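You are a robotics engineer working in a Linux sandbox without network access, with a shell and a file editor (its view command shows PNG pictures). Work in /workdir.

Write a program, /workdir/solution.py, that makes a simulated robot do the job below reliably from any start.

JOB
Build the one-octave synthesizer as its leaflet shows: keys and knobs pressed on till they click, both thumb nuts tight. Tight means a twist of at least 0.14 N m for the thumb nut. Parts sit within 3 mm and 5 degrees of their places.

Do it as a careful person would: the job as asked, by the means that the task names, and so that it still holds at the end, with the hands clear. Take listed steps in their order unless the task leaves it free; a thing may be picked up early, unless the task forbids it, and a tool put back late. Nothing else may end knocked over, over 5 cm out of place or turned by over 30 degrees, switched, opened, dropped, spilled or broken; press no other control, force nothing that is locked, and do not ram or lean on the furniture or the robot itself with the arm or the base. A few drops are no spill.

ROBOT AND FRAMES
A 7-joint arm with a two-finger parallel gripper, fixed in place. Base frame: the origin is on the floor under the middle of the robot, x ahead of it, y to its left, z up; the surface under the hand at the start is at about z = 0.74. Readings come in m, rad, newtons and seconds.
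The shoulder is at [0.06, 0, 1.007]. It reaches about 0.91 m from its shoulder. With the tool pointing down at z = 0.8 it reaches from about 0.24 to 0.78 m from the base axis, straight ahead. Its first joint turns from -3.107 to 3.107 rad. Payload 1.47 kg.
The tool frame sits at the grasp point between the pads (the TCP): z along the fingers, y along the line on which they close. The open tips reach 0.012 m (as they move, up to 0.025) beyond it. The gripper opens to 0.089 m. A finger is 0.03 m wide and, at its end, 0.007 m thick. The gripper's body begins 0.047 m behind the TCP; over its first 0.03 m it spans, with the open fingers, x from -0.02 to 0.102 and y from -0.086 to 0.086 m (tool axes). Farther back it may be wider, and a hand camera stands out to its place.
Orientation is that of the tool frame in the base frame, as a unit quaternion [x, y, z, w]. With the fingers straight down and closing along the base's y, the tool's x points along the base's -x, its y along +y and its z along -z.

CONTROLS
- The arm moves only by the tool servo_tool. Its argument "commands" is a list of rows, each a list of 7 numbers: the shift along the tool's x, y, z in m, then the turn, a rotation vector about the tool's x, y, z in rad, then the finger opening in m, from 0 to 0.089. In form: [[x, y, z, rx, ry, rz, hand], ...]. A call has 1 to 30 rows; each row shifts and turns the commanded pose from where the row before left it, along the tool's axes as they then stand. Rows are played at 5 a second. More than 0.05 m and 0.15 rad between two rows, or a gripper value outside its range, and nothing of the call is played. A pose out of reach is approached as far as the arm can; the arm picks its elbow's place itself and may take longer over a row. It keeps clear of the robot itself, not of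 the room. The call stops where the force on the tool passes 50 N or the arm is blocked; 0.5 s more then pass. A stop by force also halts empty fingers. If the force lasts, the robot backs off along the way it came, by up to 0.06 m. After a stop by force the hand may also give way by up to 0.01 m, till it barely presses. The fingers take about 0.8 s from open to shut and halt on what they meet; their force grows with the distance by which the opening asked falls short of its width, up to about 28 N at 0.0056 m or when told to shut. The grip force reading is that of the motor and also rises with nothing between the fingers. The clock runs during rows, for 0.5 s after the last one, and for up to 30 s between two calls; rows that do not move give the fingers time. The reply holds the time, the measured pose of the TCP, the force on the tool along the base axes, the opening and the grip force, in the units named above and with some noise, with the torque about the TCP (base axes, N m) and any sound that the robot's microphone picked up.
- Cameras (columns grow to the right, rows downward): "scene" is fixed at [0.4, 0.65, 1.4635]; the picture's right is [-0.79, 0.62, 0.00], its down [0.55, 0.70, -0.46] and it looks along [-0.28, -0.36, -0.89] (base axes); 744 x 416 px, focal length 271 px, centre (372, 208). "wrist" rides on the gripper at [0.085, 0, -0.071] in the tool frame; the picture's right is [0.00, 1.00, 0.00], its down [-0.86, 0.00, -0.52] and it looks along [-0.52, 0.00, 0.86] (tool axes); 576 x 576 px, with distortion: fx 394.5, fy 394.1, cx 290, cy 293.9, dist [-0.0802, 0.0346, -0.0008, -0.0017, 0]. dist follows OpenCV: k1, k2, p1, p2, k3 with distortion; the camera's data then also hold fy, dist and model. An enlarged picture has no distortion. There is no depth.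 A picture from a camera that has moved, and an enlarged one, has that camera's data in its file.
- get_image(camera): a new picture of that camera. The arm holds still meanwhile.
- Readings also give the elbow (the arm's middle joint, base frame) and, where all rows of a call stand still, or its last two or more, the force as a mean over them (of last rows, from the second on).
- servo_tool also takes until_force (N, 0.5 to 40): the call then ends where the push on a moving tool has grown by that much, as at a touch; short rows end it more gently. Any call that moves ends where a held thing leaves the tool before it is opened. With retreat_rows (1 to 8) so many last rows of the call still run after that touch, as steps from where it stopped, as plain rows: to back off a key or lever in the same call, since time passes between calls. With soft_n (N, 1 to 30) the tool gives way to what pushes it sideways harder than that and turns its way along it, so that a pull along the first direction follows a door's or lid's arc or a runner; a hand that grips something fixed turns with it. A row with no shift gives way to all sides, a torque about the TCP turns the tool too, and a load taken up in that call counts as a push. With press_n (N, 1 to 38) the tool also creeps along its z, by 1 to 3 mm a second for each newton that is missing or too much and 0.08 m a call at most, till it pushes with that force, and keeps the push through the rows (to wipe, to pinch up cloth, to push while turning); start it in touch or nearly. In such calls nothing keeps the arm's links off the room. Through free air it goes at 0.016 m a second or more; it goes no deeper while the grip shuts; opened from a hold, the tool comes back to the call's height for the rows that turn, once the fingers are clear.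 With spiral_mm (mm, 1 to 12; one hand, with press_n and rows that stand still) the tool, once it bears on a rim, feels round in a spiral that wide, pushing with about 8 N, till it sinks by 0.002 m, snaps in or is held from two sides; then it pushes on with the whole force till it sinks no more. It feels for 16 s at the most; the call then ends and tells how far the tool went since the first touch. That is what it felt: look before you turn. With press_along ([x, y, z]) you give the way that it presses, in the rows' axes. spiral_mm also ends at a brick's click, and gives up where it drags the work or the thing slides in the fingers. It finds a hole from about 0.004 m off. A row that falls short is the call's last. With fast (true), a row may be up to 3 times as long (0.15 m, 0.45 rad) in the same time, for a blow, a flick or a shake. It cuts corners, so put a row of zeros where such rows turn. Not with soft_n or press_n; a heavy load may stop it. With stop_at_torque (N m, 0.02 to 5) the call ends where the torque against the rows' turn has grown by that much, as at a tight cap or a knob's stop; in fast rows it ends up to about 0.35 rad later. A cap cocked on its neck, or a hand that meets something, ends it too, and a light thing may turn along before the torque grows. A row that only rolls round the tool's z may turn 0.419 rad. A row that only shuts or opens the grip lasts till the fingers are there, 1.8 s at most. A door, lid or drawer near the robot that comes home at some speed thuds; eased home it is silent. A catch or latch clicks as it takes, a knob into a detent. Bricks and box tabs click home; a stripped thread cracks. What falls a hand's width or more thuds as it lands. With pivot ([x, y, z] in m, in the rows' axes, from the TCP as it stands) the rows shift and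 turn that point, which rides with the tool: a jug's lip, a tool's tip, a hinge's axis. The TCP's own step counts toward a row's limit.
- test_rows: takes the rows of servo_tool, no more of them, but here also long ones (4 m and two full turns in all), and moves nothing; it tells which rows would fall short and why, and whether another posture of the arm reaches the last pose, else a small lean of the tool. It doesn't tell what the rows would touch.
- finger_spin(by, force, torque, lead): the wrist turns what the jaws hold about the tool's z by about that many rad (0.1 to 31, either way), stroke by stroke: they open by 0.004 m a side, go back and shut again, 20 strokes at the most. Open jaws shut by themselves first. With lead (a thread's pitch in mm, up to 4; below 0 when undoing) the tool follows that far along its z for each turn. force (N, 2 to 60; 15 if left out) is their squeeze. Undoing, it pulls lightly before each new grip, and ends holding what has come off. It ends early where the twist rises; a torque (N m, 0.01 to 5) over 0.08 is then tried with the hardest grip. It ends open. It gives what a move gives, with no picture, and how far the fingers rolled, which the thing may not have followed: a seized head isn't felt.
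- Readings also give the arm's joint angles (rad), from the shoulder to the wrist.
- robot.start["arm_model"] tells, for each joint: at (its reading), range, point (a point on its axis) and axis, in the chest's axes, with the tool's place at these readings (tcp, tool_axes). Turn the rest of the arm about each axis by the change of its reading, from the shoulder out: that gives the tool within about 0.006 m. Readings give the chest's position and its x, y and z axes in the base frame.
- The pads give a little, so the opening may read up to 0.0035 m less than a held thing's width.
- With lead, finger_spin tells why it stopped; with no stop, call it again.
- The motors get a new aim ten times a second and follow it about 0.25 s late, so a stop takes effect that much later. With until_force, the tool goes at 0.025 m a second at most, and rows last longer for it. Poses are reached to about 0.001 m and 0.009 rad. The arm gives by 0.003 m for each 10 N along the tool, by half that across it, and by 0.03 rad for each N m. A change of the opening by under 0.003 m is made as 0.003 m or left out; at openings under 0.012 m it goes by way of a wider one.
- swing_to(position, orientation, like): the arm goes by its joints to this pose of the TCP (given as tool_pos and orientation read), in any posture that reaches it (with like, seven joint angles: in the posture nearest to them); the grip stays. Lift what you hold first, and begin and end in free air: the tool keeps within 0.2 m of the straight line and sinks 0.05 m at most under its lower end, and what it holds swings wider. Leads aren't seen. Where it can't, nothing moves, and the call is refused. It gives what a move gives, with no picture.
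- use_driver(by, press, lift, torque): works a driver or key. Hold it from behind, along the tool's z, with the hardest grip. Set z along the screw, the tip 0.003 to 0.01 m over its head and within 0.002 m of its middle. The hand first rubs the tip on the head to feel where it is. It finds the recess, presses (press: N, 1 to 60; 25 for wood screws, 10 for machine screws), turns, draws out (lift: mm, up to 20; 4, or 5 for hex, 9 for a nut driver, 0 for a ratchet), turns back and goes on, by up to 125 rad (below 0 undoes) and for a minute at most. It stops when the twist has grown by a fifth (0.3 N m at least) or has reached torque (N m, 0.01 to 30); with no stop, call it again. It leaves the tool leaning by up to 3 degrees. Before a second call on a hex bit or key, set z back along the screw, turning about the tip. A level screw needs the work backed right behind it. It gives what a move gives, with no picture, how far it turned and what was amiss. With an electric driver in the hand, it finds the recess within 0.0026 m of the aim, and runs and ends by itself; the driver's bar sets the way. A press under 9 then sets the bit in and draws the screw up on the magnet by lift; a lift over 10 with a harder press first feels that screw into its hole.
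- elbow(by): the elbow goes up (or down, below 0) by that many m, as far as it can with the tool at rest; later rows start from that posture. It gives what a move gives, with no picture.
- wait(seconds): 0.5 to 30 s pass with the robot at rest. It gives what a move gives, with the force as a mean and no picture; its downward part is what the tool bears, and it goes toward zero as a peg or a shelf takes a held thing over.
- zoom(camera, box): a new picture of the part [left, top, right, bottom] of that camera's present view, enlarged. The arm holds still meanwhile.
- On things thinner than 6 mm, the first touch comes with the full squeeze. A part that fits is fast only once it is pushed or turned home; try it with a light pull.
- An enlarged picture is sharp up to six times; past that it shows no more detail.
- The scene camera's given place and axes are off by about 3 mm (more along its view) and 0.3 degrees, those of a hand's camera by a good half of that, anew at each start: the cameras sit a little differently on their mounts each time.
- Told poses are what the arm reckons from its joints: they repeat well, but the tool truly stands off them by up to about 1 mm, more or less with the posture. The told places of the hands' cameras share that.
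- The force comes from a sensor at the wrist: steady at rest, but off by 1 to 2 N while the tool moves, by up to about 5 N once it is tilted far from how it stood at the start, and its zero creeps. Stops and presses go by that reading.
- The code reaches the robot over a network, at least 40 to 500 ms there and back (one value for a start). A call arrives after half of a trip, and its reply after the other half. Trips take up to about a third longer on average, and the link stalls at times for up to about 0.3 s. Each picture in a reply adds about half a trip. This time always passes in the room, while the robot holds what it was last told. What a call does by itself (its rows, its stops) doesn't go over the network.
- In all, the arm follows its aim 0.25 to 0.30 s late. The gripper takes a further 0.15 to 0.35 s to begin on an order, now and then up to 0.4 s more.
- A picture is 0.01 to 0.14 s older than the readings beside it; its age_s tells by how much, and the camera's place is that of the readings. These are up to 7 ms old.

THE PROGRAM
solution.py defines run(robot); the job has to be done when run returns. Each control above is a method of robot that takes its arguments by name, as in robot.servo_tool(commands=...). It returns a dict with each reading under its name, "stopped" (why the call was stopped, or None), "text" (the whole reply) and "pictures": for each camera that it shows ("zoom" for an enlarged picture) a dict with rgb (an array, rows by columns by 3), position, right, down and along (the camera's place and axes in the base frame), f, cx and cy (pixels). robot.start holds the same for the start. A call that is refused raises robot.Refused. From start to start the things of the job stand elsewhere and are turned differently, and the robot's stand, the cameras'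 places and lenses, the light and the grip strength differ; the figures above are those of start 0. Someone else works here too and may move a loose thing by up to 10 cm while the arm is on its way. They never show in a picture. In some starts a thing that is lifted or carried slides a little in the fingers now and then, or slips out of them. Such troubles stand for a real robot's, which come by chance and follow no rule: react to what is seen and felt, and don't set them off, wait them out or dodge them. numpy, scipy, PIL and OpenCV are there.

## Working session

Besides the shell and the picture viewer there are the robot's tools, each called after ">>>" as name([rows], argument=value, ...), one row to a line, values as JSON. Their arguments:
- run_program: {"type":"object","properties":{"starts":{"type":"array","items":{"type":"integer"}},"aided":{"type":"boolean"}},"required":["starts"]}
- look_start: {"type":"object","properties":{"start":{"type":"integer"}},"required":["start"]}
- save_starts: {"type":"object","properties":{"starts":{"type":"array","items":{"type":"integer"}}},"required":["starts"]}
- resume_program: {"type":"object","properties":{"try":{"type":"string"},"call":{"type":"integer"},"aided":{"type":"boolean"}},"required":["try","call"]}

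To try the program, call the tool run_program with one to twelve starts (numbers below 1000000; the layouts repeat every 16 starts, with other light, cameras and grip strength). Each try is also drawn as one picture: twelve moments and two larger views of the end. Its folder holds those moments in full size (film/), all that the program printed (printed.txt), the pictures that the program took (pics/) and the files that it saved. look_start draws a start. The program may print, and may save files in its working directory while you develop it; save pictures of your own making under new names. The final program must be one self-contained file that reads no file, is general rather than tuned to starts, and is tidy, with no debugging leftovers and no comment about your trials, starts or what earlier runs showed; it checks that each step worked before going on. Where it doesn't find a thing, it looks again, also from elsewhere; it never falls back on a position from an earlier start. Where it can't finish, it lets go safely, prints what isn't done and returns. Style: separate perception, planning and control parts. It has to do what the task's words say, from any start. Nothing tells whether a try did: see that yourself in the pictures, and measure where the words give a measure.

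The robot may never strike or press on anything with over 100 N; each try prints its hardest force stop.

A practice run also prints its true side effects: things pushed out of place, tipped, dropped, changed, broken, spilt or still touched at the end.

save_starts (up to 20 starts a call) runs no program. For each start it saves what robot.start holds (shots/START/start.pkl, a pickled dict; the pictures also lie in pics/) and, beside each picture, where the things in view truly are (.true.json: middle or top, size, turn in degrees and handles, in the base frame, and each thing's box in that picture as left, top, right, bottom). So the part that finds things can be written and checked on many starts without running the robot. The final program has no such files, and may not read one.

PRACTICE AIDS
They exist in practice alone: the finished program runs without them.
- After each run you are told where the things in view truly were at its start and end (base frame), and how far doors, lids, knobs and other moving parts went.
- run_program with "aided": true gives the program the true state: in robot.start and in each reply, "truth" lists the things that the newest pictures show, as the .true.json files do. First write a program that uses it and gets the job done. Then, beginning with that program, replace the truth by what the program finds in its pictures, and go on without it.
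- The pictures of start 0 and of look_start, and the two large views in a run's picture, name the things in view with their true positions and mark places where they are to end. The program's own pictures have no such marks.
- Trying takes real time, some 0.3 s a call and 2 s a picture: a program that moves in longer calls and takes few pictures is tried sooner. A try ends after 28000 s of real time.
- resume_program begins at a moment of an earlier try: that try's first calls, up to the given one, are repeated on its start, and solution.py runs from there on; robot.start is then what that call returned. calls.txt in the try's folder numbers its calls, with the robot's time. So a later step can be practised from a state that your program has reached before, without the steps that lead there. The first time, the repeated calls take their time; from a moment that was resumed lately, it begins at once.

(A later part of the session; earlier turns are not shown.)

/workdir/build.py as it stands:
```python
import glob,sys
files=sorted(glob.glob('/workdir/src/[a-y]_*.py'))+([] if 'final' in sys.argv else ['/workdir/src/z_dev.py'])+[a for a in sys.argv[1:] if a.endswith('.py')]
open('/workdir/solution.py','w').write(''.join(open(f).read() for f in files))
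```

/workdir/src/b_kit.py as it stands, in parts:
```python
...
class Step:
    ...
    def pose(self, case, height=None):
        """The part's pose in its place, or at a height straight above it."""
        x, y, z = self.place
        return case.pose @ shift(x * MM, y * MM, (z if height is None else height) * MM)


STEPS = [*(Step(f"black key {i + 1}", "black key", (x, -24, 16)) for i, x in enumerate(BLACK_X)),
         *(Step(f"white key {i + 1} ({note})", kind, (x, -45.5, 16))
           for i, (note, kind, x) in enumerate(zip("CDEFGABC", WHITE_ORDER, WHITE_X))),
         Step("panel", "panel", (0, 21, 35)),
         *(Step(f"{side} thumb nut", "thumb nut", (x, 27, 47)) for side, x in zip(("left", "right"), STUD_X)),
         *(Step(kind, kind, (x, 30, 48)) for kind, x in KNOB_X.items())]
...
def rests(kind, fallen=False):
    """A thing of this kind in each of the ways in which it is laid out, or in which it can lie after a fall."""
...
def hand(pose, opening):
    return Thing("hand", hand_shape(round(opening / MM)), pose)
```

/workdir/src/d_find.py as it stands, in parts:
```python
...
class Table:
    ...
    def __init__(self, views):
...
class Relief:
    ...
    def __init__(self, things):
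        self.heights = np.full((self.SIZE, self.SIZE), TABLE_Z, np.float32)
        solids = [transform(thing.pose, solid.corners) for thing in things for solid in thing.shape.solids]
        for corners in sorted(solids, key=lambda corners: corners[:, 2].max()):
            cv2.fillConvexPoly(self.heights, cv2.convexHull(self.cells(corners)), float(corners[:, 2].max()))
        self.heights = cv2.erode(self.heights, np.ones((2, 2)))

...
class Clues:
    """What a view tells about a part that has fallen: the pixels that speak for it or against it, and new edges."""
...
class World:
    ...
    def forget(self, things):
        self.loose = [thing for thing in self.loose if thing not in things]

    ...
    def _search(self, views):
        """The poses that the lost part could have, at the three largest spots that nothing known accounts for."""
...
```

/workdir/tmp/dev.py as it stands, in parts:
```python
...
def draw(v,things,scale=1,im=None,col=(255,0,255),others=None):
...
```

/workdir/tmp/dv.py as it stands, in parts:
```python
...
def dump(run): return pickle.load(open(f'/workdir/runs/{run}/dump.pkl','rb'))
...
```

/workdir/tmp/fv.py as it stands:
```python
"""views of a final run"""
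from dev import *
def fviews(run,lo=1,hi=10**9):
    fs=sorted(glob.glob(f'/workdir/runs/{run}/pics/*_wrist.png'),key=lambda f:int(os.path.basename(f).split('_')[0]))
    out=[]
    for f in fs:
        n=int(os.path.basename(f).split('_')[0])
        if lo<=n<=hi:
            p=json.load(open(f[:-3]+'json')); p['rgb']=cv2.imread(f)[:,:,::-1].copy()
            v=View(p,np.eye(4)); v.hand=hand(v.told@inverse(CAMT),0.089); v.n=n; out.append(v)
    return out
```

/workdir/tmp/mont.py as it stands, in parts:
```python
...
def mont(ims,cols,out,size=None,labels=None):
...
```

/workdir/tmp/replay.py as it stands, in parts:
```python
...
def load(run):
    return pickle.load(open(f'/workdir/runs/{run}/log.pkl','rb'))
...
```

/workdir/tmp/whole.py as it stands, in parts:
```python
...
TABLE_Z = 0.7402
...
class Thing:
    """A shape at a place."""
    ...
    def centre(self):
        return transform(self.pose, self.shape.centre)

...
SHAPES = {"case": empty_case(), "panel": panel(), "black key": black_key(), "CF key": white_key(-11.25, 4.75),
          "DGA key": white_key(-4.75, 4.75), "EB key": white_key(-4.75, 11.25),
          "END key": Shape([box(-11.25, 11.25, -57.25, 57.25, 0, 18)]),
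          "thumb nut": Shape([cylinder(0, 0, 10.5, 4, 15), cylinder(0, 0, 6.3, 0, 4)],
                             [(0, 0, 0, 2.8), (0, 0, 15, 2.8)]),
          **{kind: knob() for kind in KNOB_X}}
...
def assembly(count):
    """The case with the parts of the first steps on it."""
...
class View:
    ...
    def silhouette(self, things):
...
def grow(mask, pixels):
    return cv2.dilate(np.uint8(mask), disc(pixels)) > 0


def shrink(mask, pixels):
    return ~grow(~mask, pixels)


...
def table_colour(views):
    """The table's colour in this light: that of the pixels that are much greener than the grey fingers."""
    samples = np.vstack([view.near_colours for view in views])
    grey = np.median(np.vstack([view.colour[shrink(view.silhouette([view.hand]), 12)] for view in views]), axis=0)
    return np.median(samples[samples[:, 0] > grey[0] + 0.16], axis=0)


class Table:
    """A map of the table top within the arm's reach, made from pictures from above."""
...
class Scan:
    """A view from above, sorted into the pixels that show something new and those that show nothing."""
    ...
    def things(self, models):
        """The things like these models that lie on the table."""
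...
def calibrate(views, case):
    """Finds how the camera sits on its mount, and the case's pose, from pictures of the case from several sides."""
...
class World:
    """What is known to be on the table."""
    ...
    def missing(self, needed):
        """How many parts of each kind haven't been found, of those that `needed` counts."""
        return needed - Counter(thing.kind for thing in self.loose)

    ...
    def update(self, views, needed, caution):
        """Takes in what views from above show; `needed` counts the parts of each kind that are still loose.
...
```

View /workdir/tmp/m.png

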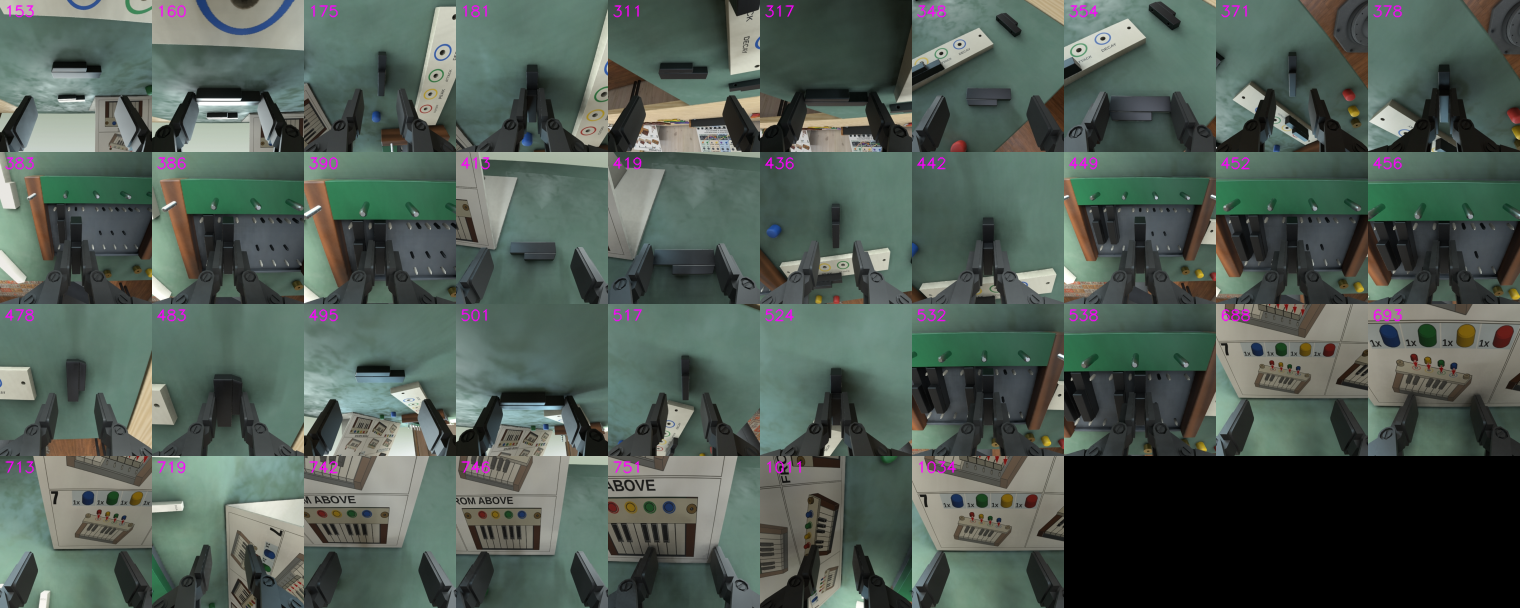

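```bash
cd /workdir; grep -n "^class \|^def " src/d_find.py; sed -n '/^class Scan/,$p' src/d_find.py
```

```text
1:def table_colour(views):
8:class Table:
83:def largest_region(mask):
88:def match_silhouette(view, evidence, pixel, span, thing):
102:def hole_darkness(view, thing):
112:def label_darkness(view, key, y):
121:def right_way_round(view, thing):
136:def by_its_rings(views, thing):
155:def colour_fits(view, thing):
175:def is_gone(view, thing):
184:def identify(view, thing, others):
207:class Relief:
237:class Scan:
286:class Clues:
359:class Search:
445:def calibrate(views, case):
475:class World:
class Scan:
    """A view from above, sorted into the pixels that show something new and those that show nothing."""

    def __init__(self, view, table, known):
        self.view = view
        self.usable = view.clear & shrink(table.mask(view), 2) & ~grow(view.silhouette(known + view.load), 2)
        self.new, self.empty = self.usable & ~view.bare, 1.0 * (self.usable & shrink(view.bare, 1))
        self.smallest = 0.4 * np.pi * (0.0094 * view.focal[0] / (view.eye[2] - TABLE_Z)) ** 2

    def guesses(self, blob, models):
        """The models, in the poses in which their silhouettes cover most of a blob; the best first."""
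        view, pixels = self.view, np.argwhere(blob)[:, ::-1]
        pixel = np.int32(pixels.mean(0))
        span = int(np.abs(pixels - pixel).max() / 2) + 2
        x, y, _ = view.locate(pixel, TABLE_Z + 0.01)[0]
        evidence = np.float32((grow(blob, 2) & self.new) - self.empty)
        half = np.pad(cv2.resize(evidence, None, fx=0.5, fy=0.5, interpolation=cv2.INTER_AREA), 1)
        found = []
        for model in models:
            if view.silhouette([lying(model, x, y)]).sum() < 3 * len(pixels):
                yaws = [0] if turns_unseen(model) else np.arange(0, 360, 7.5) * DEG
                tried = [match_silhouette(view, half, pixel, span, lying(model, x, y, yaw)) for yaw in yaws]
                gains = np.array([gain for gain, _ in tried])
                found += [tried[i] for i in np.nonzero(gains >= ndimage.maximum_filter1d(gains, 7, mode="wrap"))[0]]
        found.sort(key=lambda item: -item[0])
        return [thing for gain, thing in found[:12] if gain > 0.7 * found[0][0]]

    def cover(self, thing):
        """By how many pixels the thing explains what is new, and the share that these are of its silhouette."""
        inside = self.view.silhouette([thing])
        pixels = self.new[inside].sum() - self.empty[inside].sum()
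        return pixels, pixels / max(1, self.usable[inside].sum())

    def things(self, models):
        """The things like these models that lie on the table."""
        view, found = self.view, []
        while (blob := largest_region(grow(shrink(self.new, 1), 1))).sum() > self.smallest:
            fits = [fit_on_table(view, guess, 0.006, 6 * DEG) for guess in self.guesses(blob, models)
                    if colour_fits(view, guess)]
            best = max((result for result in fits if self.cover(result.thing)[1] > 0.45), default=None,
                       key=lambda result: self.cover(result.thing)[0] * (1 + result.support))
            inside = view.silhouette([best.thing]) if best else blob
            if best and best.support > 0.45 and view.shows(best.thing.corners).all():
                if (shown := self.usable[inside].mean()) > 0.75:
                    found.append(Fit(best.thing, best.support * shown))
            self.new &= ~(grow(inside, 3) if (inside & blob).any() else blob)
        return found


class Clues:
    """What a view tells about a part that has fallen: the pixels that speak for it or against it, and new edges."""

    DIRECTIONS = 12

    def __init__(self, scan, kind, relief, case, portrait):
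        view, new, same = scan.view, scan.new, False
        if portrait:
            change, over = view.change(portrait, TABLE_Z + 0.03), grow(view.silhouette([case]), 2)
            new, same = new | (over & (change > 0.12)), over & (change < 0.05)
        alike = self._alike(view, kind)
        self.view, self.relief = view, relief
        self.new = new & alike & view.clear
        self.evidence = cv2.GaussianBlur(np.float32(np.where(alike, new - 0.1 * same, -0.7) * view.clear), (0, 0), 1.5)

    @staticmethod
    def _alike(view, kind):
        """The pixels whose colour a part of this kind could have."""
        if kind in ROUND:
            return ~view.bare & (np.linalg.norm(view.tint - TINTS[kind], axis=2) < 0.55)
        light = view.smooth.max(2)
        brightness = np.log((light + 1) / np.median(light[view.bare] if view.bare.any() else light))
        grey = ~view.bare & (np.linalg.norm(view.tint - TINTS["grey"], axis=2) < 0.4)
        return grey & (brightness < 0.45 if kind == "black key" else brightness > -0.3)

    @cached_property
    def floor(self):
        return self.relief.seen_from(self.view) - 0.001

    @cached_property
    def edges(self):
        """For each direction, how near each pixel is to an edge that runs that way; edges by what is new count most."""
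        dx, dy = (cv2.Sobel(self.view.smooth, -1, *order, scale=1 / 8) for order in ((1, 0), (0, 1)))
        xx, yy, xy = (dx * dx).sum(2), (dy * dy).sum(2), (dx * dy).sum(2)
        contrast, normal = np.sqrt(xx + yy), 0.5 * np.arctan2(2 * xy, xx - yy)
        peaks = cv2.Canny(*(np.int16(20 * contrast * f(normal)) for f in (np.cos, np.sin)), 30, 50, L2gradient=True) > 0
        weight = self.view.clear * np.where(grow(self.new, 4), 1, 0.3)
        strength = peaks * weight * contrast ** 2 / (contrast ** 2 + 3 ** 2)
        maps = [np.float32(strength * (np.abs(np.cos(normal - angle)) < 0.25))
                for angle in np.arange(self.DIRECTIONS) * np.pi / self.DIRECTIONS]
        return np.array([cv2.GaussianBlur(cv2.dilate(layer, np.ones((3, 3))), (0, 0), 1.5) for layer in maps])

    def spots(self):
        """The patches of what is new, each as its area, the view and its pixels."""
        solid = grow(shrink(self.new, 1), 1)
        labels, _ = ndimage.label(grow(solid, 8))
        areas = np.bincount(labels[solid]) * ((self.view.eye[2] - TABLE_Z) / self.view.focal[0]) ** 2
        return [(area, self.view, np.argwhere(solid & (labels == label))[:, ::-1])
                for label, area in enumerate(areas) if area > 0.008 ** 2]

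    def amount(self, place):
        """How much is new round a place."""
        return cv2.getRectSubPix(np.float32(self.new), (81, 81), tuple(self.view.project(place))).sum()

    def _look_up(self, points):
        pixels = self.view.project(points)
        x, y = np.moveaxis(np.clip(np.int32(pixels + 0.5), 0, self.view.size - 1), -1, 0)
        seen = (np.abs(pixels - self.view.size / 2) < self.view.size / 2).all(-1) & (points[..., 2] > self.floor[y, x])
        return pixels, x, y, seen

    def cover(self, points):
        """How much speaks for a part that fills these points, -1 to 1."""
        _, x, y, seen = self._look_up(points)
        return (self.evidence[y, x] * seen).mean(-1)

    def outline(self, points, tangents, facing):
        """The share of the edges facing the camera that are there in the picture."""
        pixels, x, y, seen = self._look_up(points)
        along = self.view.project(points + MM * tangents) - pixels
        directions = np.int32(np.round(heading(along.T).T / np.pi * self.DIRECTIONS)) % self.DIRECTIONS
        return (self.edges[directions, y, x] * seen * facing).sum(-1) / np.maximum(facing.sum(-1), 1)


class Search:
    """Seeks a part that may lie any way up and on other things, by breeding the poses that suit the clues."""

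    def __init__(self, kind, clues, relief):
        self.kind, self.shape, self.clues, self.relief = kind, SHAPES[kind], clues, relief
        self.random = np.random.default_rng(0)
        self.bulk = self.random.permutation(self.shape.bulk - self.shape.centre)[:70]
        self.some = self.random.permutation(len(self.shape.points))[:130]
        self.lengthwise = Rotation.from_euler("z", 90 * (kind == "panel"), degrees=True)  # lays its length along y

    def score(self, turns, centres, by_edges=True):
        def placed(vectors):
            return vectors @ turns.transpose(0, 2, 1)

        shape, some = self.shape, self.some
        bulk = placed(self.bulk) + centres[:, None]
        depth = self.relief.height(bulk) - bulk[..., 2]
        score = np.mean([clues.cover(bulk) for clues in self.clues], axis=0)
        score -= 2 * np.clip(depth / 0.004, 0, 1).mean(1) + np.clip((-depth.max(1) - 0.005) / 0.03, 0, 1)
        if by_edges:
            own = shape.points[some] - shape.centre
            points, tangents = placed(own) + centres[:, None], placed(shape.tangents[some])
            for clues in self.clues:
                eyes = ((clues.view.eye - centres)[:, None] @ turns)[:, 0]
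                a, b = (eyes @ faces[some].T > (own * faces[some]).sum(1) for faces in (shape.face_a, shape.face_b))
                score += 2 * clues.outline(points, tangents, (a != b) | (a & ~shape.rounded[some])) / len(self.clues)
        return score

    def seeds(self, view, pixels, count):
        """Poses near those of rest, in which the part shows at one of the pixels."""
        random = self.random
        angles = np.c_[random.uniform(0, 360, count), random.normal(0, 12, count),
                       90 * random.integers(4, size=count) + random.normal(0, 12, count)]
        turns = (Rotation.from_euler("ZXY", angles, degrees=True) * self.lengthwise).as_matrix()
        picked = random.choice(pixels, count)
        low, high = view.locate(picked, TABLE_Z), view.locate(picked, TABLE_Z + 0.075)
        points = low + random.uniform(0.05, 1, (count, 1)) * (high - low)
        return turns, points - (turns @ random.choice(self.bulk, count)[..., None])[..., 0]

    def vary(self, turns, centres, size):
        """Poses near the given ones; some are rolled over or turned end for end."""
        random, count = self.random, len(turns)
        size = size * np.exp(random.normal(0, 0.7, (count, 1)))
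        jumps = np.c_[np.zeros(count), 0.5 * random.integers(4, size=count), random.integers(2, size=count)] * np.pi
        jumps *= random.random((count, 1)) < 0.2
        jumps = self.lengthwise.inv() * Rotation.from_euler("xyz", jumps) * self.lengthwise
        extent = np.ptp(self.bulk, axis=0)
        arms = np.sqrt((extent ** 2).sum() - extent ** 2) / 2
        steps = Rotation.from_rotvec(random.normal(0, size, (count, 3)) / arms) * jumps
        slides = random.normal(0, size, (count, 3)) * (extent / extent.min()) ** 0.5
        return turns @ steps.as_matrix(), centres + (turns @ slides[..., None])[..., 0]

    def best_of_each_sort(self, turns, centres, scores, count):
        """The best poses, with only a few of those that are much alike."""
        order = np.argsort(-scores)
        sorts = np.round(np.c_[centres / 0.012, turns[:, :, 1:].reshape(-1, 6) * 1.5])[order]
        kept = order[np.sort(np.unique(sorts, axis=0, return_index=True)[1])[:count]]
        return turns[kept], centres[kept], scores[kept]

    def run(self, view, pixels, others):
        """The likeliest poses of the part that shows at these pixels of a view."""
        turns, centres = self.seeds(view, pixels, 15000)
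        turns, centres, _ = self.best_of_each_sort(turns, centres, self.score(turns, centres, False), 800)
        scores = self.score(turns, centres)
        for size, count in zip(np.geomspace(0.003, 0.0005, 24), np.int32(np.geomspace(250, 8, 24))):
            turns, centres, scores = self.best_of_each_sort(turns, centres, scores, count)
            parents = np.arange(700) % len(turns)
            young = self.vary(turns[parents], centres[parents], size)
            turns, centres, scores = map(np.concatenate, zip((turns, centres, scores), (*young, self.score(*young))))
        found = []
        for rotation, centre, _ in zip(*self.best_of_each_sort(turns, centres, scores, 6)):
            pose = shift(*centre - rotation @ self.shape.centre)
            pose[:3, :3] = rotation
            thing = Thing(self.kind, self.shape, pose)
            found.append(self.polish(thing, [0.003, 0.003, 0.003, 0.1, 0.1, 0.1], others))
            flat = self.polish(settled(thing), [0.004, 0.004, 0, 0, 0, 0.1], others)
            found.append(Fit(flat.thing, flat.support + 0.05))  # most parts end up flat on the table
        return found

    def polish(self, thing, reach, others):
        views = [clues.view for clues in self.clues]
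        result = refine(views, by_its_rings(views, thing), shift(*thing.centre), np.array(reach), others)
        score = self.score(result.thing.pose[None, :3, :3], result.thing.centre[None])[0]
        return Fit(by_its_rings(views, result.thing), float(score + result.support) / 3)


def calibrate(views, case):
    """Finds how the camera sits on its mount, and the case's pose, from pictures of the case from several sides."""
    def placed(values):
        return case.at(case.pose @ shift(*values[6:8]) @ turn(z=values[8]))

    def misfit(values, matches):
        errors = [values / [0.003, 0.003, 0.003, 0.004, 0.004, 0.004, 1, 1, 1] * 0.1]
        for view, edges, targets, scale in matches:
            view.pose = view.told @ nudge(values[:6])
            pixels = view.project(transform(placed(values).pose, edges.own))
            errors.append(scale * ((pixels - targets) * edges.across).sum(1))
        return np.concatenate(errors)

    values = np.zeros(9)
    for doubt in (1.0, 0.5, 0.15):
        for view in views:
            view.pose = view.told @ nudge(values[:6])
        reach = doubt * np.array([0.012, 0.012, 0.008, 0, 0, 0.03])
        fits = [fit(view, placed(values), shift(*case.centre), reach) for view in views]
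        matches = []
        for view, result in zip(views, fits):
            if result.support > max(0.5, 0.8 * max(other.support for other in fits)):
                edges = Edges(view, result.thing, (), 6)
                offset, weight = edges.nearest(1.2)
                scale = np.sqrt(weight / weight.sum()) * np.linalg.norm(view.eye - case.centre) / view.focal[0] / MM
                matches.append((view, edges, edges.pixels + offset[:, None] * edges.across, scale))
        values = least_squares(misfit, values, x_scale=MM, args=(matches,)).x
    return (nudge(values[:6]), placed(values)) if len(matches) >= 3 else None


class World:
    """What is known to be on the table."""

    def __init__(self, table, case):
        self.table, self.case = table, case
        self.leaflet = table.find_leaflet(case)
        self.loose = []
        self.lost = None  # the kind of a part that has fallen or has been moved, until it turns up
        self.suspects = []  # the poses that it could have
        self.doubted = []  # places where a part couldn't be taken
        self.portraits = []  # the case from above, as it looked after the last step

    @property
    def fixtures(self):
        return [self.case, self.leaflet] if self.leaflet else [self.case]

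    def obstacles(self, without=None):
        return self.fixtures + [thing for thing in self.loose if thing is not without]

    def missing(self, needed):
        """How many parts of each kind haven't been found, of those that `needed` counts."""
        return needed - Counter(thing.kind for thing in self.loose)

    def surplus(self, needed):
        """The parts of those kinds of which there seem to be too many."""
        extra = Counter(thing.kind for thing in self.loose) - needed
        return [thing for thing in self.loose if thing.kind in extra]

    def doubts(self, thing):
        return sum(np.linalg.norm(place - thing.centre) < 0.015 for place in self.doubted)

    def forget(self, things):
        self.loose = [thing for thing in self.loose if thing not in things]

    def update(self, views, needed, caution):
        """Takes in what views from above show; `needed` counts the parts of each kind that are still loose.

        The more `caution`, 0 to 1, the clearer the lost part has to show before it counts as found.
        """
        self._follow_case(views)
        self.forget([thing for thing in self.loose if any(is_gone(view, thing) for view in views)])
        if self.lost in self.missing(needed):
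            self.forget([thing for thing in self.surplus(needed) if any(view.shows(thing.centre) for view in views)])
            for result in self._sightings(views, set(self.missing(needed)) - {self.lost}, self.loose):
                if result.support > 0.7 and result.thing.kind in self.missing(needed):
                    self._add(result.thing)
            self.suspects += self._search(views)
            likely = [result for result in self.suspects if result.thing.kind == self.lost
                      and result.support > 0.35 + caution * (0.1 + 0.08 * self.doubts(result.thing))]
            if likely:
                self.loose.append(max(likely, key=lambda one: one.support - 0.1 * self.doubts(one.thing)).thing)
        odd = [thing for thing in self.loose if not (thing.upright and thing.grounded)]
        earlier, self.loose = [thing for thing in self.loose if thing not in odd], odd
        for thing in [result.thing for result in self._sightings(views, needed, odd)] + earlier:
            self._add(thing)
        if self.lost not in self.missing(needed):
            self.lost, self.suspects = None, []

    def _sightings(self, views, kinds, known):
        """The parts of these kinds that the views show lying as they were laid out; the clearest first."""
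        models = [model for kind in sorted(kinds) for model in rests(kind)]
        scans = [Scan(view, self.table, self.fixtures + known) for view in views if models]
        return sorted((result for scan in scans for result in scan.things(models)), key=lambda result: -result.support)

    def _add(self, thing):
        """Adds a thing unless its place is taken."""
        if all(other.distance((thing.points + thing.centre) / 2) > 0 for other in self.loose if other.grounded):
            self.loose.append(thing)

    def _follow_case(self, views):
        """Finds the case again if the views don't show it where it was."""
        showing = [view for view in views if view.shows(self.case.corners).all()]
        if showing and all(fit_on_table(view, self.case, 0.005, 0.03).support < 0.5 for view in showing):
            found = [result for view in views
                     for result in Scan(view, self.table, self.fixtures[1:]).things([self.case.at(np.eye(4))])]
            self.case = max(found + [Fit(self.case, 0.55)], key=lambda result: result.support).thing

    def _search(self, views):
        """The poses that the lost part could have, at the three largest spots that nothing known accounts for."""
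        relief, clues = Relief([self.case] + self.loose), []
        for view in views:
            portrait = next((other for other in self.portraits if np.linalg.norm(view.eye - other.eye) < 0.01), None)
            clues.append(Clues(Scan(view, self.table, self.obstacles()), self.lost, relief, self.case, portrait))
        searched, found = [], []
        for _, view, pixels in sorted((spot for one in clues for spot in one.spots()), key=lambda spot: -spot[0]):
            place = view.locate(pixels.mean(0), TABLE_Z + 0.02)[0]
            showing = sorted((one for one in clues if one.view.shows(place)), key=lambda one: -one.amount(place))
            fresh = all(np.linalg.norm(place - other) > 0.04 for other in searched)
            if showing and fresh and len(searched) < 3 and self.table.margin(place) > 0.015:
                searched.append(place)
                for result in Search(self.lost, showing[:4], relief).run(view, pixels, self.obstacles()):
                    explained = view.silhouette([result.thing])[tuple(pixels.T[::-1])].mean()
                    found.append(Fit(result.thing, result.support * min(1.0, 0.5 + explained)))
        return found
```

```bash
cd /workdir/tmp && cat > t84.py <<'E'
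from fv import *
run='061_start2083'
vs=fviews(run,1,345)
print([(v.n,round(v.hand.pose[2,3]-TABLE_Z,2)) for v in vs])
tc=table_colour(vs[:6])
for v in vs: v.table_colour=tc
table=Table(vs[:6])
best=max((r for v in vs[:6] for r in Scan(v,table,[]).things(rests('case'))),key=lambda r:r.support)
w=World(table,best.thing)
mount,w.case=calibrate(vs[6:12],w.case)
for v in vs: v.pose=v.told@mount
needed=Counter(s.kind for s in STEPS)
sv=[v for v in vs[14:] if v.hand.pose[2,3]-TABLE_Z>0.27 and v.n<95]
w.update(sv,needed,1.0)
print([v.n for v in sv],w.missing(needed))
pickle.dump((tc,mount,table.__dict__,w.case.pose,[(t.kind,t.pose) for t in w.loose]),open('w2083.pkl','wb'))
later=[v for v in vs if 185<v.n<310][:24]
mont([draw(v,[w.leaflet],others=[]) for v in later],6,'m.png',250,[v.n for v in later])
E
time python3 t84.py; grep -n "LEAFLET" -B1 -A3 ../src/b_kit.py; grep -n "^def grow\|^def shrink" -A3 ../src/*.py
```

```text
[(6, np.float64(0.45)), (9, np.float64(0.45)), (13, np.float64(0.45)), (17, np.float64(0.45)), (21, np.float64(0.45)), (24, np.float64(0.45)), (28, np.float64(0.29)), (32, np.float64(0.17)), (35, np.float64(0.16)), (39, np.float64(0.15)), (43, np.float64(0.17)), (46, np.float64(0.19)), (50, np.float64(0.22)), (53, np.float64(0.22)), (57, np.float64(0.32)), (60, np.float64(0.32)), (64, np.float64(0.32)), (68, np.float64(0.32)), (71, np.float64(0.32)), (75, np.float64(0.32)), (79, np.float64(0.32)), (82, np.float64(0.32)), (87, np.float64(0.07)), (94, np.float64(0.03)), (110, np.float64(0.09)), (117, np.float64(0.04)), (123, np.float64(0.12)), (126, np.float64(0.08)), (131, np.float64(0.06)), (145, np.float64(0.22)), (149, np.float64(0.22)), (153, np.float64(0.07)), (160, np.float64(0.03)), (175, np.float64(0.09)), (181, np.float64(0.04)), (190, np.float64(0.23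)), (194, np.float64(0.23)), (197, np.float64(0.22)), (200, np.float64(0.22)), (204, np.float64(0.26)), (207, np.float64(0.26)), (210, np.float64(0.26)), (213, np.float64(0.26)), (216, np.float64(0.26)), (220, np.float64(0.26)), (223, np.float64(0.26)), (226, np.float64(0.26)), (229, np.float64(0.26)), (232, np.float64(0.26)), (236, np.float64(0.26)), (239, np.float64(0.26)), (242, np.float64(0.26)), (245, np.float64(0.22)), (248, np.float64(0.22)), (252, np.float64(0.18)), (255, np.float64(0.18)), (258, np.float64(0.18)), (261, np.float64(0.18)), (264, np.float64(0.18)), (267, np.float64(0.18)), (271, np.float64(0.18)), (274, np.float64(0.18)), (277, np.float64(0.18)), (280, np.float64(0.18)), (284, np.float64(0.17)), (287, np.float64(0.18)), (291, np.float64(0.18)), (294, np.float64(0.18)), (297, np.float64(0.18)), (300, np.float64(0.18)), (303, np.float64(0.22)), (306, np.float64(0.22)), (311, np.float64(0.07)), (317, np.float64(0.03)), (333, np.float64(0.23)), (336, np.float64(0.23)), (339, np.float64(0.22)), (342, np.float64(0.22))]
[57, 60, 64, 68, 71, 75, 79, 82] Counter()
50-# The room that the leaflet takes up; it leans back from the line y = 0.
51:LEAFLET = Shape([Solid(rectangle(-211, 211, -9, 200), rectangle(-232, 232, 147, 200), 0, 270)], spacing=12)
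52-
53-
54-@dataclass(frozen=True)
../src/c_view.py:116:def grow(mask, pixels):
../src/c_view.py-117-    return cv2.dilate(np.uint8(mask), disc(pixels)) > 0
../src/c_view.py-118-
../src/c_view.py-119-
../src/c_view.py:120:def shrink(mask, pixels):
../src/c_view.py-121-    return ~grow(~mask, pixels)
../src/c_view.py-122-
../src/c_view.py-123-
real	0m37.693s
user	0m39.530s
sys	0m0.412s
```

View /workdir/tmp/m.png

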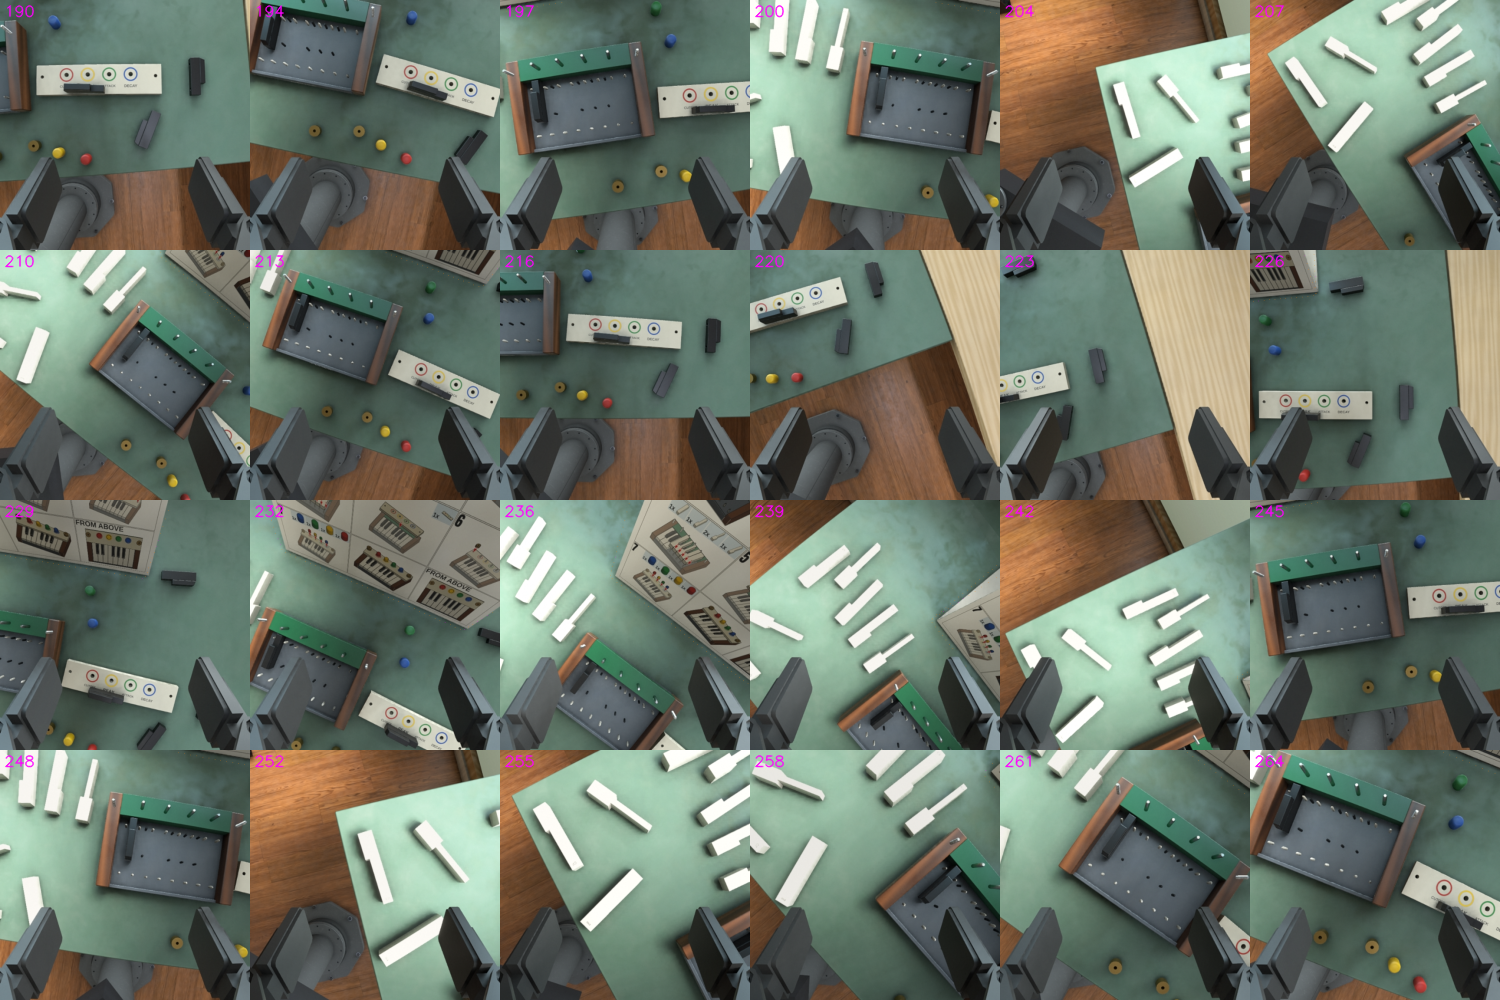

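```bash
cd /workdir && python3 - <<'E'
p='src/d_find.py'; s=open(p).read()
def sub(a,b):
    global s
    assert s.count(a)==1,a
    s=s.replace(a,b)
sub('''    def __init__(self, scan, kind, relief, case, portrait):
        view, new, same = scan.view, scan.new, False
        if portrait:
            change, over = view.change(portrait, TABLE_Z + 0.03), grow(view.silhouette([case]), 2)
            new, same = new | (over & (change > 0.12)), over & (change < 0.05)
''','''    def __init__(self, scan, kind, relief, world, portrait):
        view, new, same = scan.view, scan.new, False
        if portrait:
            change, over = view.change(portrait, TABLE_Z + 0.03), grow(view.silhouette([world.case]), 2)
            new, same = new | (over & (change > 0.12)), over & (change < 0.05)
        for thing in world.loose:
            if thing.kind == "panel":
                new = new | self._covering(view, thing)
''')
sub('''    @staticmethod
    def _alike(view, kind):''','''    @staticmethod
    def _covering(view, panel):
        """The patches on the panel that are unlike it, and wider than its holes and its print."""
        inside, light = view.silhouette([panel]) & view.clear, np.log(view.smooth + 10)
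        if not inside.any():
            return inside
        unlike = inside & (np.abs(light - np.median(light[inside], axis=0)).max(2) > 0.5)
        radius = int(np.ceil(0.0045 * view.focal[0] / np.linalg.norm(view.eye - panel.centre)))
        return grow(shrink(unlike, radius), radius)

    @staticmethod
    def _alike(view, kind):''')
sub("self.lost, relief, self.case, portrait))","self.lost, relief, self, portrait))")
open(p,'w').write(s)
E
cd tmp && cat > t85.py <<'E'
from fv import *
tc,mount,td,cp,loose=pickle.load(open('w2083.pkl','rb'))
vs={v.n:v for v in fviews('061_start2083',50,310)}
for v in vs.values(): v.table_colour=tc; v.pose=v.told@mount
table=Table.__new__(Table); table.__dict__.update(td)
w=World(table,Thing('case',assembly(1),cp)); w.loose=[Thing(k,SHAPES[k],p) for k,p in loose]
w.forget([t for t in w.loose if t.kind=='black key' and min(np.linalg.norm(t.centre[:2]-c) for c in ((0.262,0.3),(0.703,0.194)))<0.02])
print(Counter(t.kind for t in w.loose)['black key'])
w.portraits=[vs[145],vs[149]]; w.lost='black key'
needed=Counter(s.kind for s in STEPS[1:])
panel=next(t for t in w.loose if t.kind=='panel')
ims=[]
for n in (50,64,68,145,190,194,197,216,220,264):
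    m=Clues._covering(vs[n],panel); im=vs[n].rgb.copy(); im[m]=(255,0,255); ims.append(im); print(n,m.sum(),end='; ')
t0=time.time()
f=sorted(w._search([vs[n] for n in (190,194,197,200)]),key=lambda r:-r.support)
print([(round(r.support,2),r.thing.centre.round(3)) for r in f[:5]],time.time()-t0)
w.update([vs[n] for n in (190,194,197,200)],needed,1.0)
odd=[t for t in w.loose if not t.grounded]; print(w.lost,[(t.kind,t.centre.round(3),t.pose[2,:3].round(2)) for t in odd])
for n in (190,194): ims.append(draw(vs[n],odd,scale=2,others=[])[200:560,200:560])
mont(ims,4,'m.png',360)
E
python3 t85.py
```

```text
3
50 0; 64 0; 68 0; 145 0; 190 2480; 194 2837; 197 2182; 216 2070; 220 2857; 264 263; [(0.98, array([0.55 , 0.171, 0.767])), (0.9, array([0.55 , 0.171, 0.767])), (0.88, array([0.549, 0.171, 0.763])), (0.87, array([0.55 , 0.171, 0.763])), (0.86, array([0.55 , 0.168, 0.773]))] 8.953844785690308
None [('black key', array([0.55 , 0.171, 0.767]), array([-0.02, -0.01,  1.  ]))]
```

View /workdir/tmp/m.png

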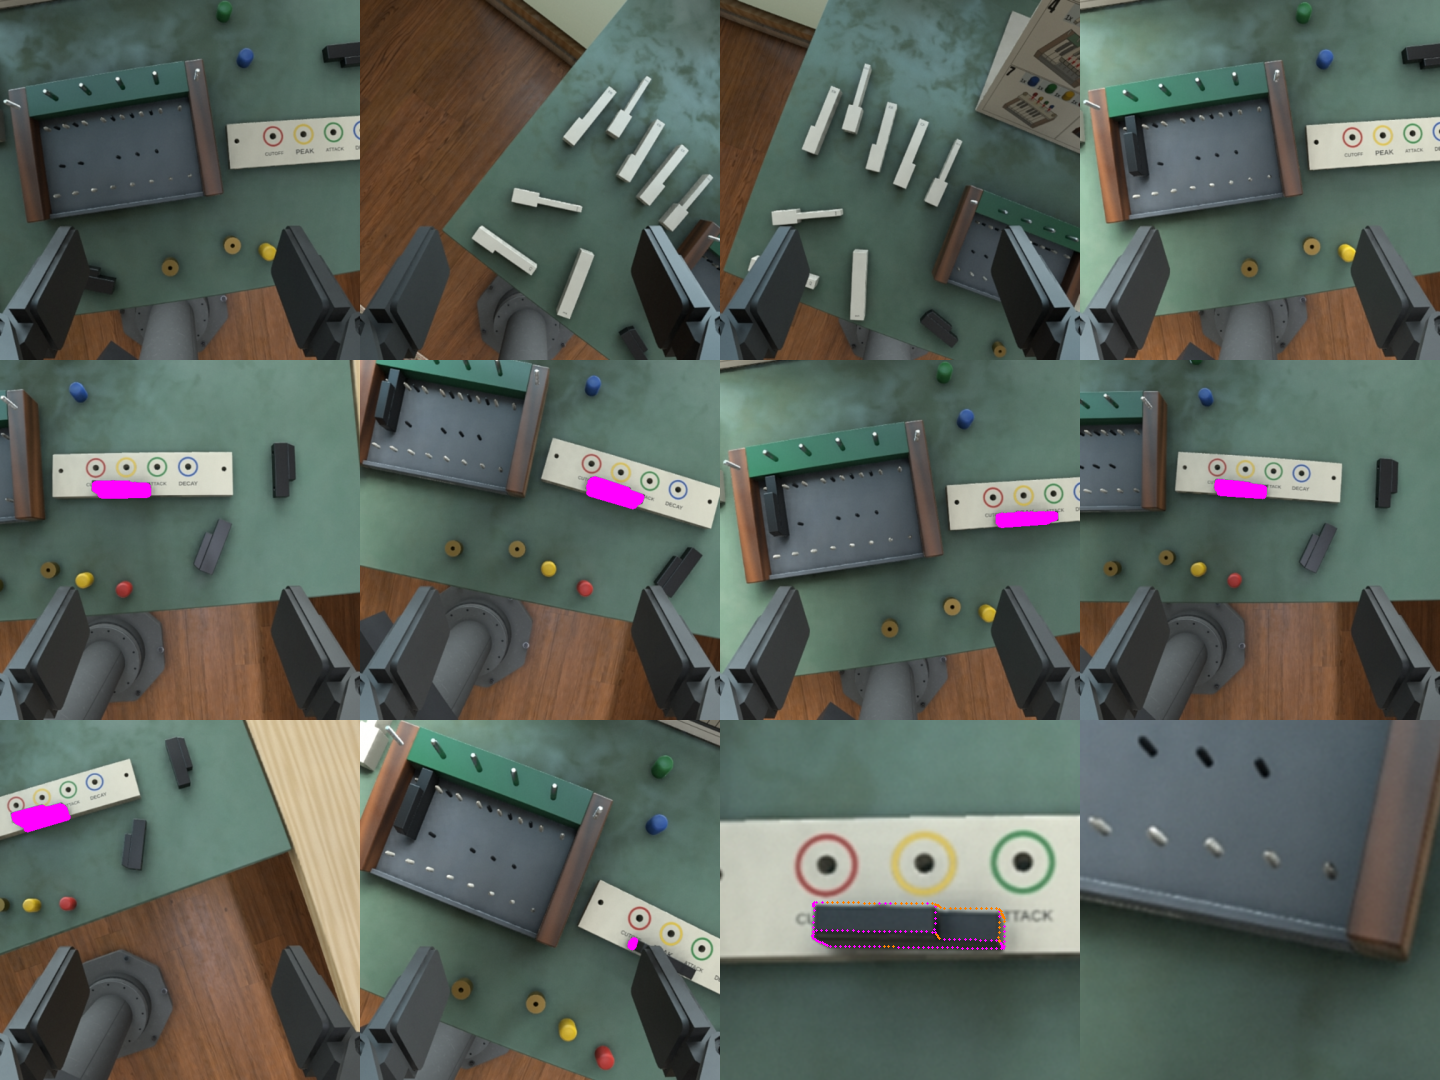

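```bash
cd /workdir && python3 build.py final && awk 'length>120' solution.py | head; wc -l solution.py; python3 -m py_compile solution.py && echo compiled; diff bak/solution_059.py solution.py
```

```text
2416 solution.py
compiled
11c11
< from itertools import product
---
> from itertools import pairwise, product
952c952
<     def __init__(self, scan, kind, relief, case, portrait):
---
>     def __init__(self, scan, kind, relief, world, portrait):
955c955
<             change, over = view.change(portrait, TABLE_Z + 0.03), grow(view.silhouette([case]), 2)
---
>             change, over = view.change(portrait, TABLE_Z + 0.03), grow(view.silhouette([world.case]), 2)
956a957,959
>         for thing in world.loose:
>             if thing.kind == "panel":
>                 new = new | self._covering(view, thing)
962a966,975
>     def _covering(view, panel):
>         """The patches on the panel that are unlike it, and wider than its holes and its print."""
>         inside, light = view.silhouette([panel]) & view.clear, np.log(view.smooth + 10)
>         if not inside.any():
>             return inside
>         unlike = inside & (np.abs(light - np.median(light[inside], axis=0)).max(2) > 0.5)
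>         radius = int(np.ceil(0.0045 * view.focal[0] / np.linalg.norm(view.eye - panel.centre)))
>         return grow(shrink(unlike, radius), radius)
> 
>     @staticmethod
1218c1231
<             clues.append(Clues(Scan(view, self.table, self.obstacles()), self.lost, relief, self.case, portrait))
---
>             clues.append(Clues(Scan(view, self.table, self.obstacles()), self.lost, relief, self, portrait))
1300,1301c1313
<                 inside = (joints > self.range[:, 0] + 0.12) & (joints < self.range[:, 1] - 0.12)
<                 if inside.all() and joints[3] > 0.55 and abs(joints[4]) < 2 and abs(joints[5]) > 0.2:
---
>                 if self.allows(joints):
1304a1317,1320
>     def allows(self, joints):
>         inside = (joints > self.range[:, 0] + 0.12) & (joints < self.range[:, 1] - 0.12)
>         return inside.all() and joints[3] > 0.55 and abs(joints[4]) < 2 and abs(joints[5]) > 0.2
> 
1321a1338,1344
> def fall_hazard(path, table):
>     """The length of a part's path, weighted by how likely a fall from there is to end beyond the table's edge."""
>     points = (path[1:] + path[:-1]) / 2
>     scatter = 0.01 + 0.3 * np.maximum(points[:, 2] - TABLE_Z, 0)
>     return np.linalg.norm(np.diff(path, axis=0), axis=1) @ (np.exp(-table.margin(points) / scatter) + 0.3 * scatter)
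> 
> 
1652c1675,1676
<             return detour + 8 * max(0.0, min(size, 0.06) + 0.025 - room) + 0.3 * crowding
---
>             brink = max(0.0, 0.14 - world.table.margin(spot))
>             return detour + 8 * max(0.0, min(size, 0.06) + 0.025 - room) + 0.3 * crowding + 3 * brink
1708,1709c1732,1738
<     def route(self, joints, start, goal, opening, held, obstacles):
<         """Poses with joint angles between which the arm can swing: above the start, on the way, above the goal."""
---
>     def route(self, joints, start, goal, opening, held, world):
>         """Poses with joint angles between which the arm can swing: above the start, on the way, above the goal.
> 
>         A held part is kept low and away from the table's edge, so that it stays on the table if it falls.
>         """
>         obstacles = world.obstacles() if world else []
> 
1717,1727c1746,1786
<         for height, detour in product((0.045, 0.07, 0.1, 0.15, 0.22, 0.34), (False, True)):
<             first, last = raised(start, height), raised(goal, height)
<             poses = [drawn_in(first), drawn_in(last), last] if detour else [last]
<             postures = [self.kinematics.solve(pose) for pose in poses]
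<             if any(posture is None for posture in postures):
<                 continue
<             begin = self.kinematics.follow(joints, first)
<             swings = zip([begin] + postures, postures)
<             if begin is not None and all(self._swing_is_free(*swing, opening, held, obstacles) for swing in swings):
<                 return first, list(zip(poses, postures))
<         return None, None
---
>         def over(spot):
>             return lambda tool: shift(*(spot - transform(tool, held.centre))[:2]) @ tool
> 
>         def routes(detours):
>             for height, detour in product((0.045, 0.07, 0.1, 0.15, 0.22, 0.34), detours):
>                 first, last = raised(start, height), raised(goal, height)
>                 poses = [first, detour(first), detour(last), last] if detour else [first, last]
>                 postures = [self.kinematics.follow(joints, first), *map(self.kinematics.solve, poses[1:])]
>                 if all(posture is not None for posture in postures):
>                     yield list(zip(poses, postures))
> 
>         def is_free(stops):
>             return all(self._swing_is_free(a, b, opening, held, obstacles) for (_, a), (_, b) in pairwise(stops))
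> 
>         def hazard(stops):
>             swings = [np.linspace(a, b, 3 + int(4 * np.abs(b - a).max())) for (_, a), (_, b) in pairwise(stops)]
>             tools = [start] + [self.kinematics.forward(posture)[0] for posture in np.vstack(swings)] + [goal]
>             return fall_hazard(np.array([transform(tool, held.centre) for tool in tools]), world.table)
> 
>         plain = next(filter(is_free, routes([None, drawn_in])), None)
>         if not held or (plain and hazard(plain) < 0.012):
>             return plain
>         middle = transform((start + goal) / 2, held.centre)
>         spots = [middle] + [middle + 0.12 * turn(z=yaw)[:3, 0] for yaw in np.arange(8) * 45 * DEG]
>         choices = list(routes([None, drawn_in] + [over(spot) for spot in spots if world.table.margin(spot) > 0.13]))
>         choices += [self._straightened(stops, held) for stops in choices]
>         return next(filter(is_free, sorted(choices, key=lambda stops: hazard(stops) + 0.0005 * len(stops))), None)
> 
>     def _straightened(self, stops, held):
>         """A route with stops put in that keep the held part from swinging out while it is turned."""
>         result = stops[:1]
>         for (first, begin), (last, end) in pairwise(stops):
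>             for share in np.linspace(0, 1, 2 + int(np.abs(end - begin).max() / 0.6))[1:-1]:
>                 joints = begin + share * (end - begin)
>                 tool = self.kinematics.forward(joints)[0]
>                 tool = shift(*transform(first + share * (last - first) - tool, held.centre)) @ tool
>                 joints = self.kinematics.follow(joints, tool)
>                 if joints is not None and self.kinematics.allows(joints):
>                     result.append((tool, joints))
>             result.append((last, end))
>         return result
1930,1931c1989,1990
<         first, stops = self.planner.route(arm.joints, arm.aim, goal, arm.width, arm.held, self.obstacles())
<         if stops is None:
---
>         route = self.planner.route(arm.joints, arm.aim, goal, arm.width, arm.held, self.world)
>         if route is None:
1933a1993
>         (first, _), *stops = route
```

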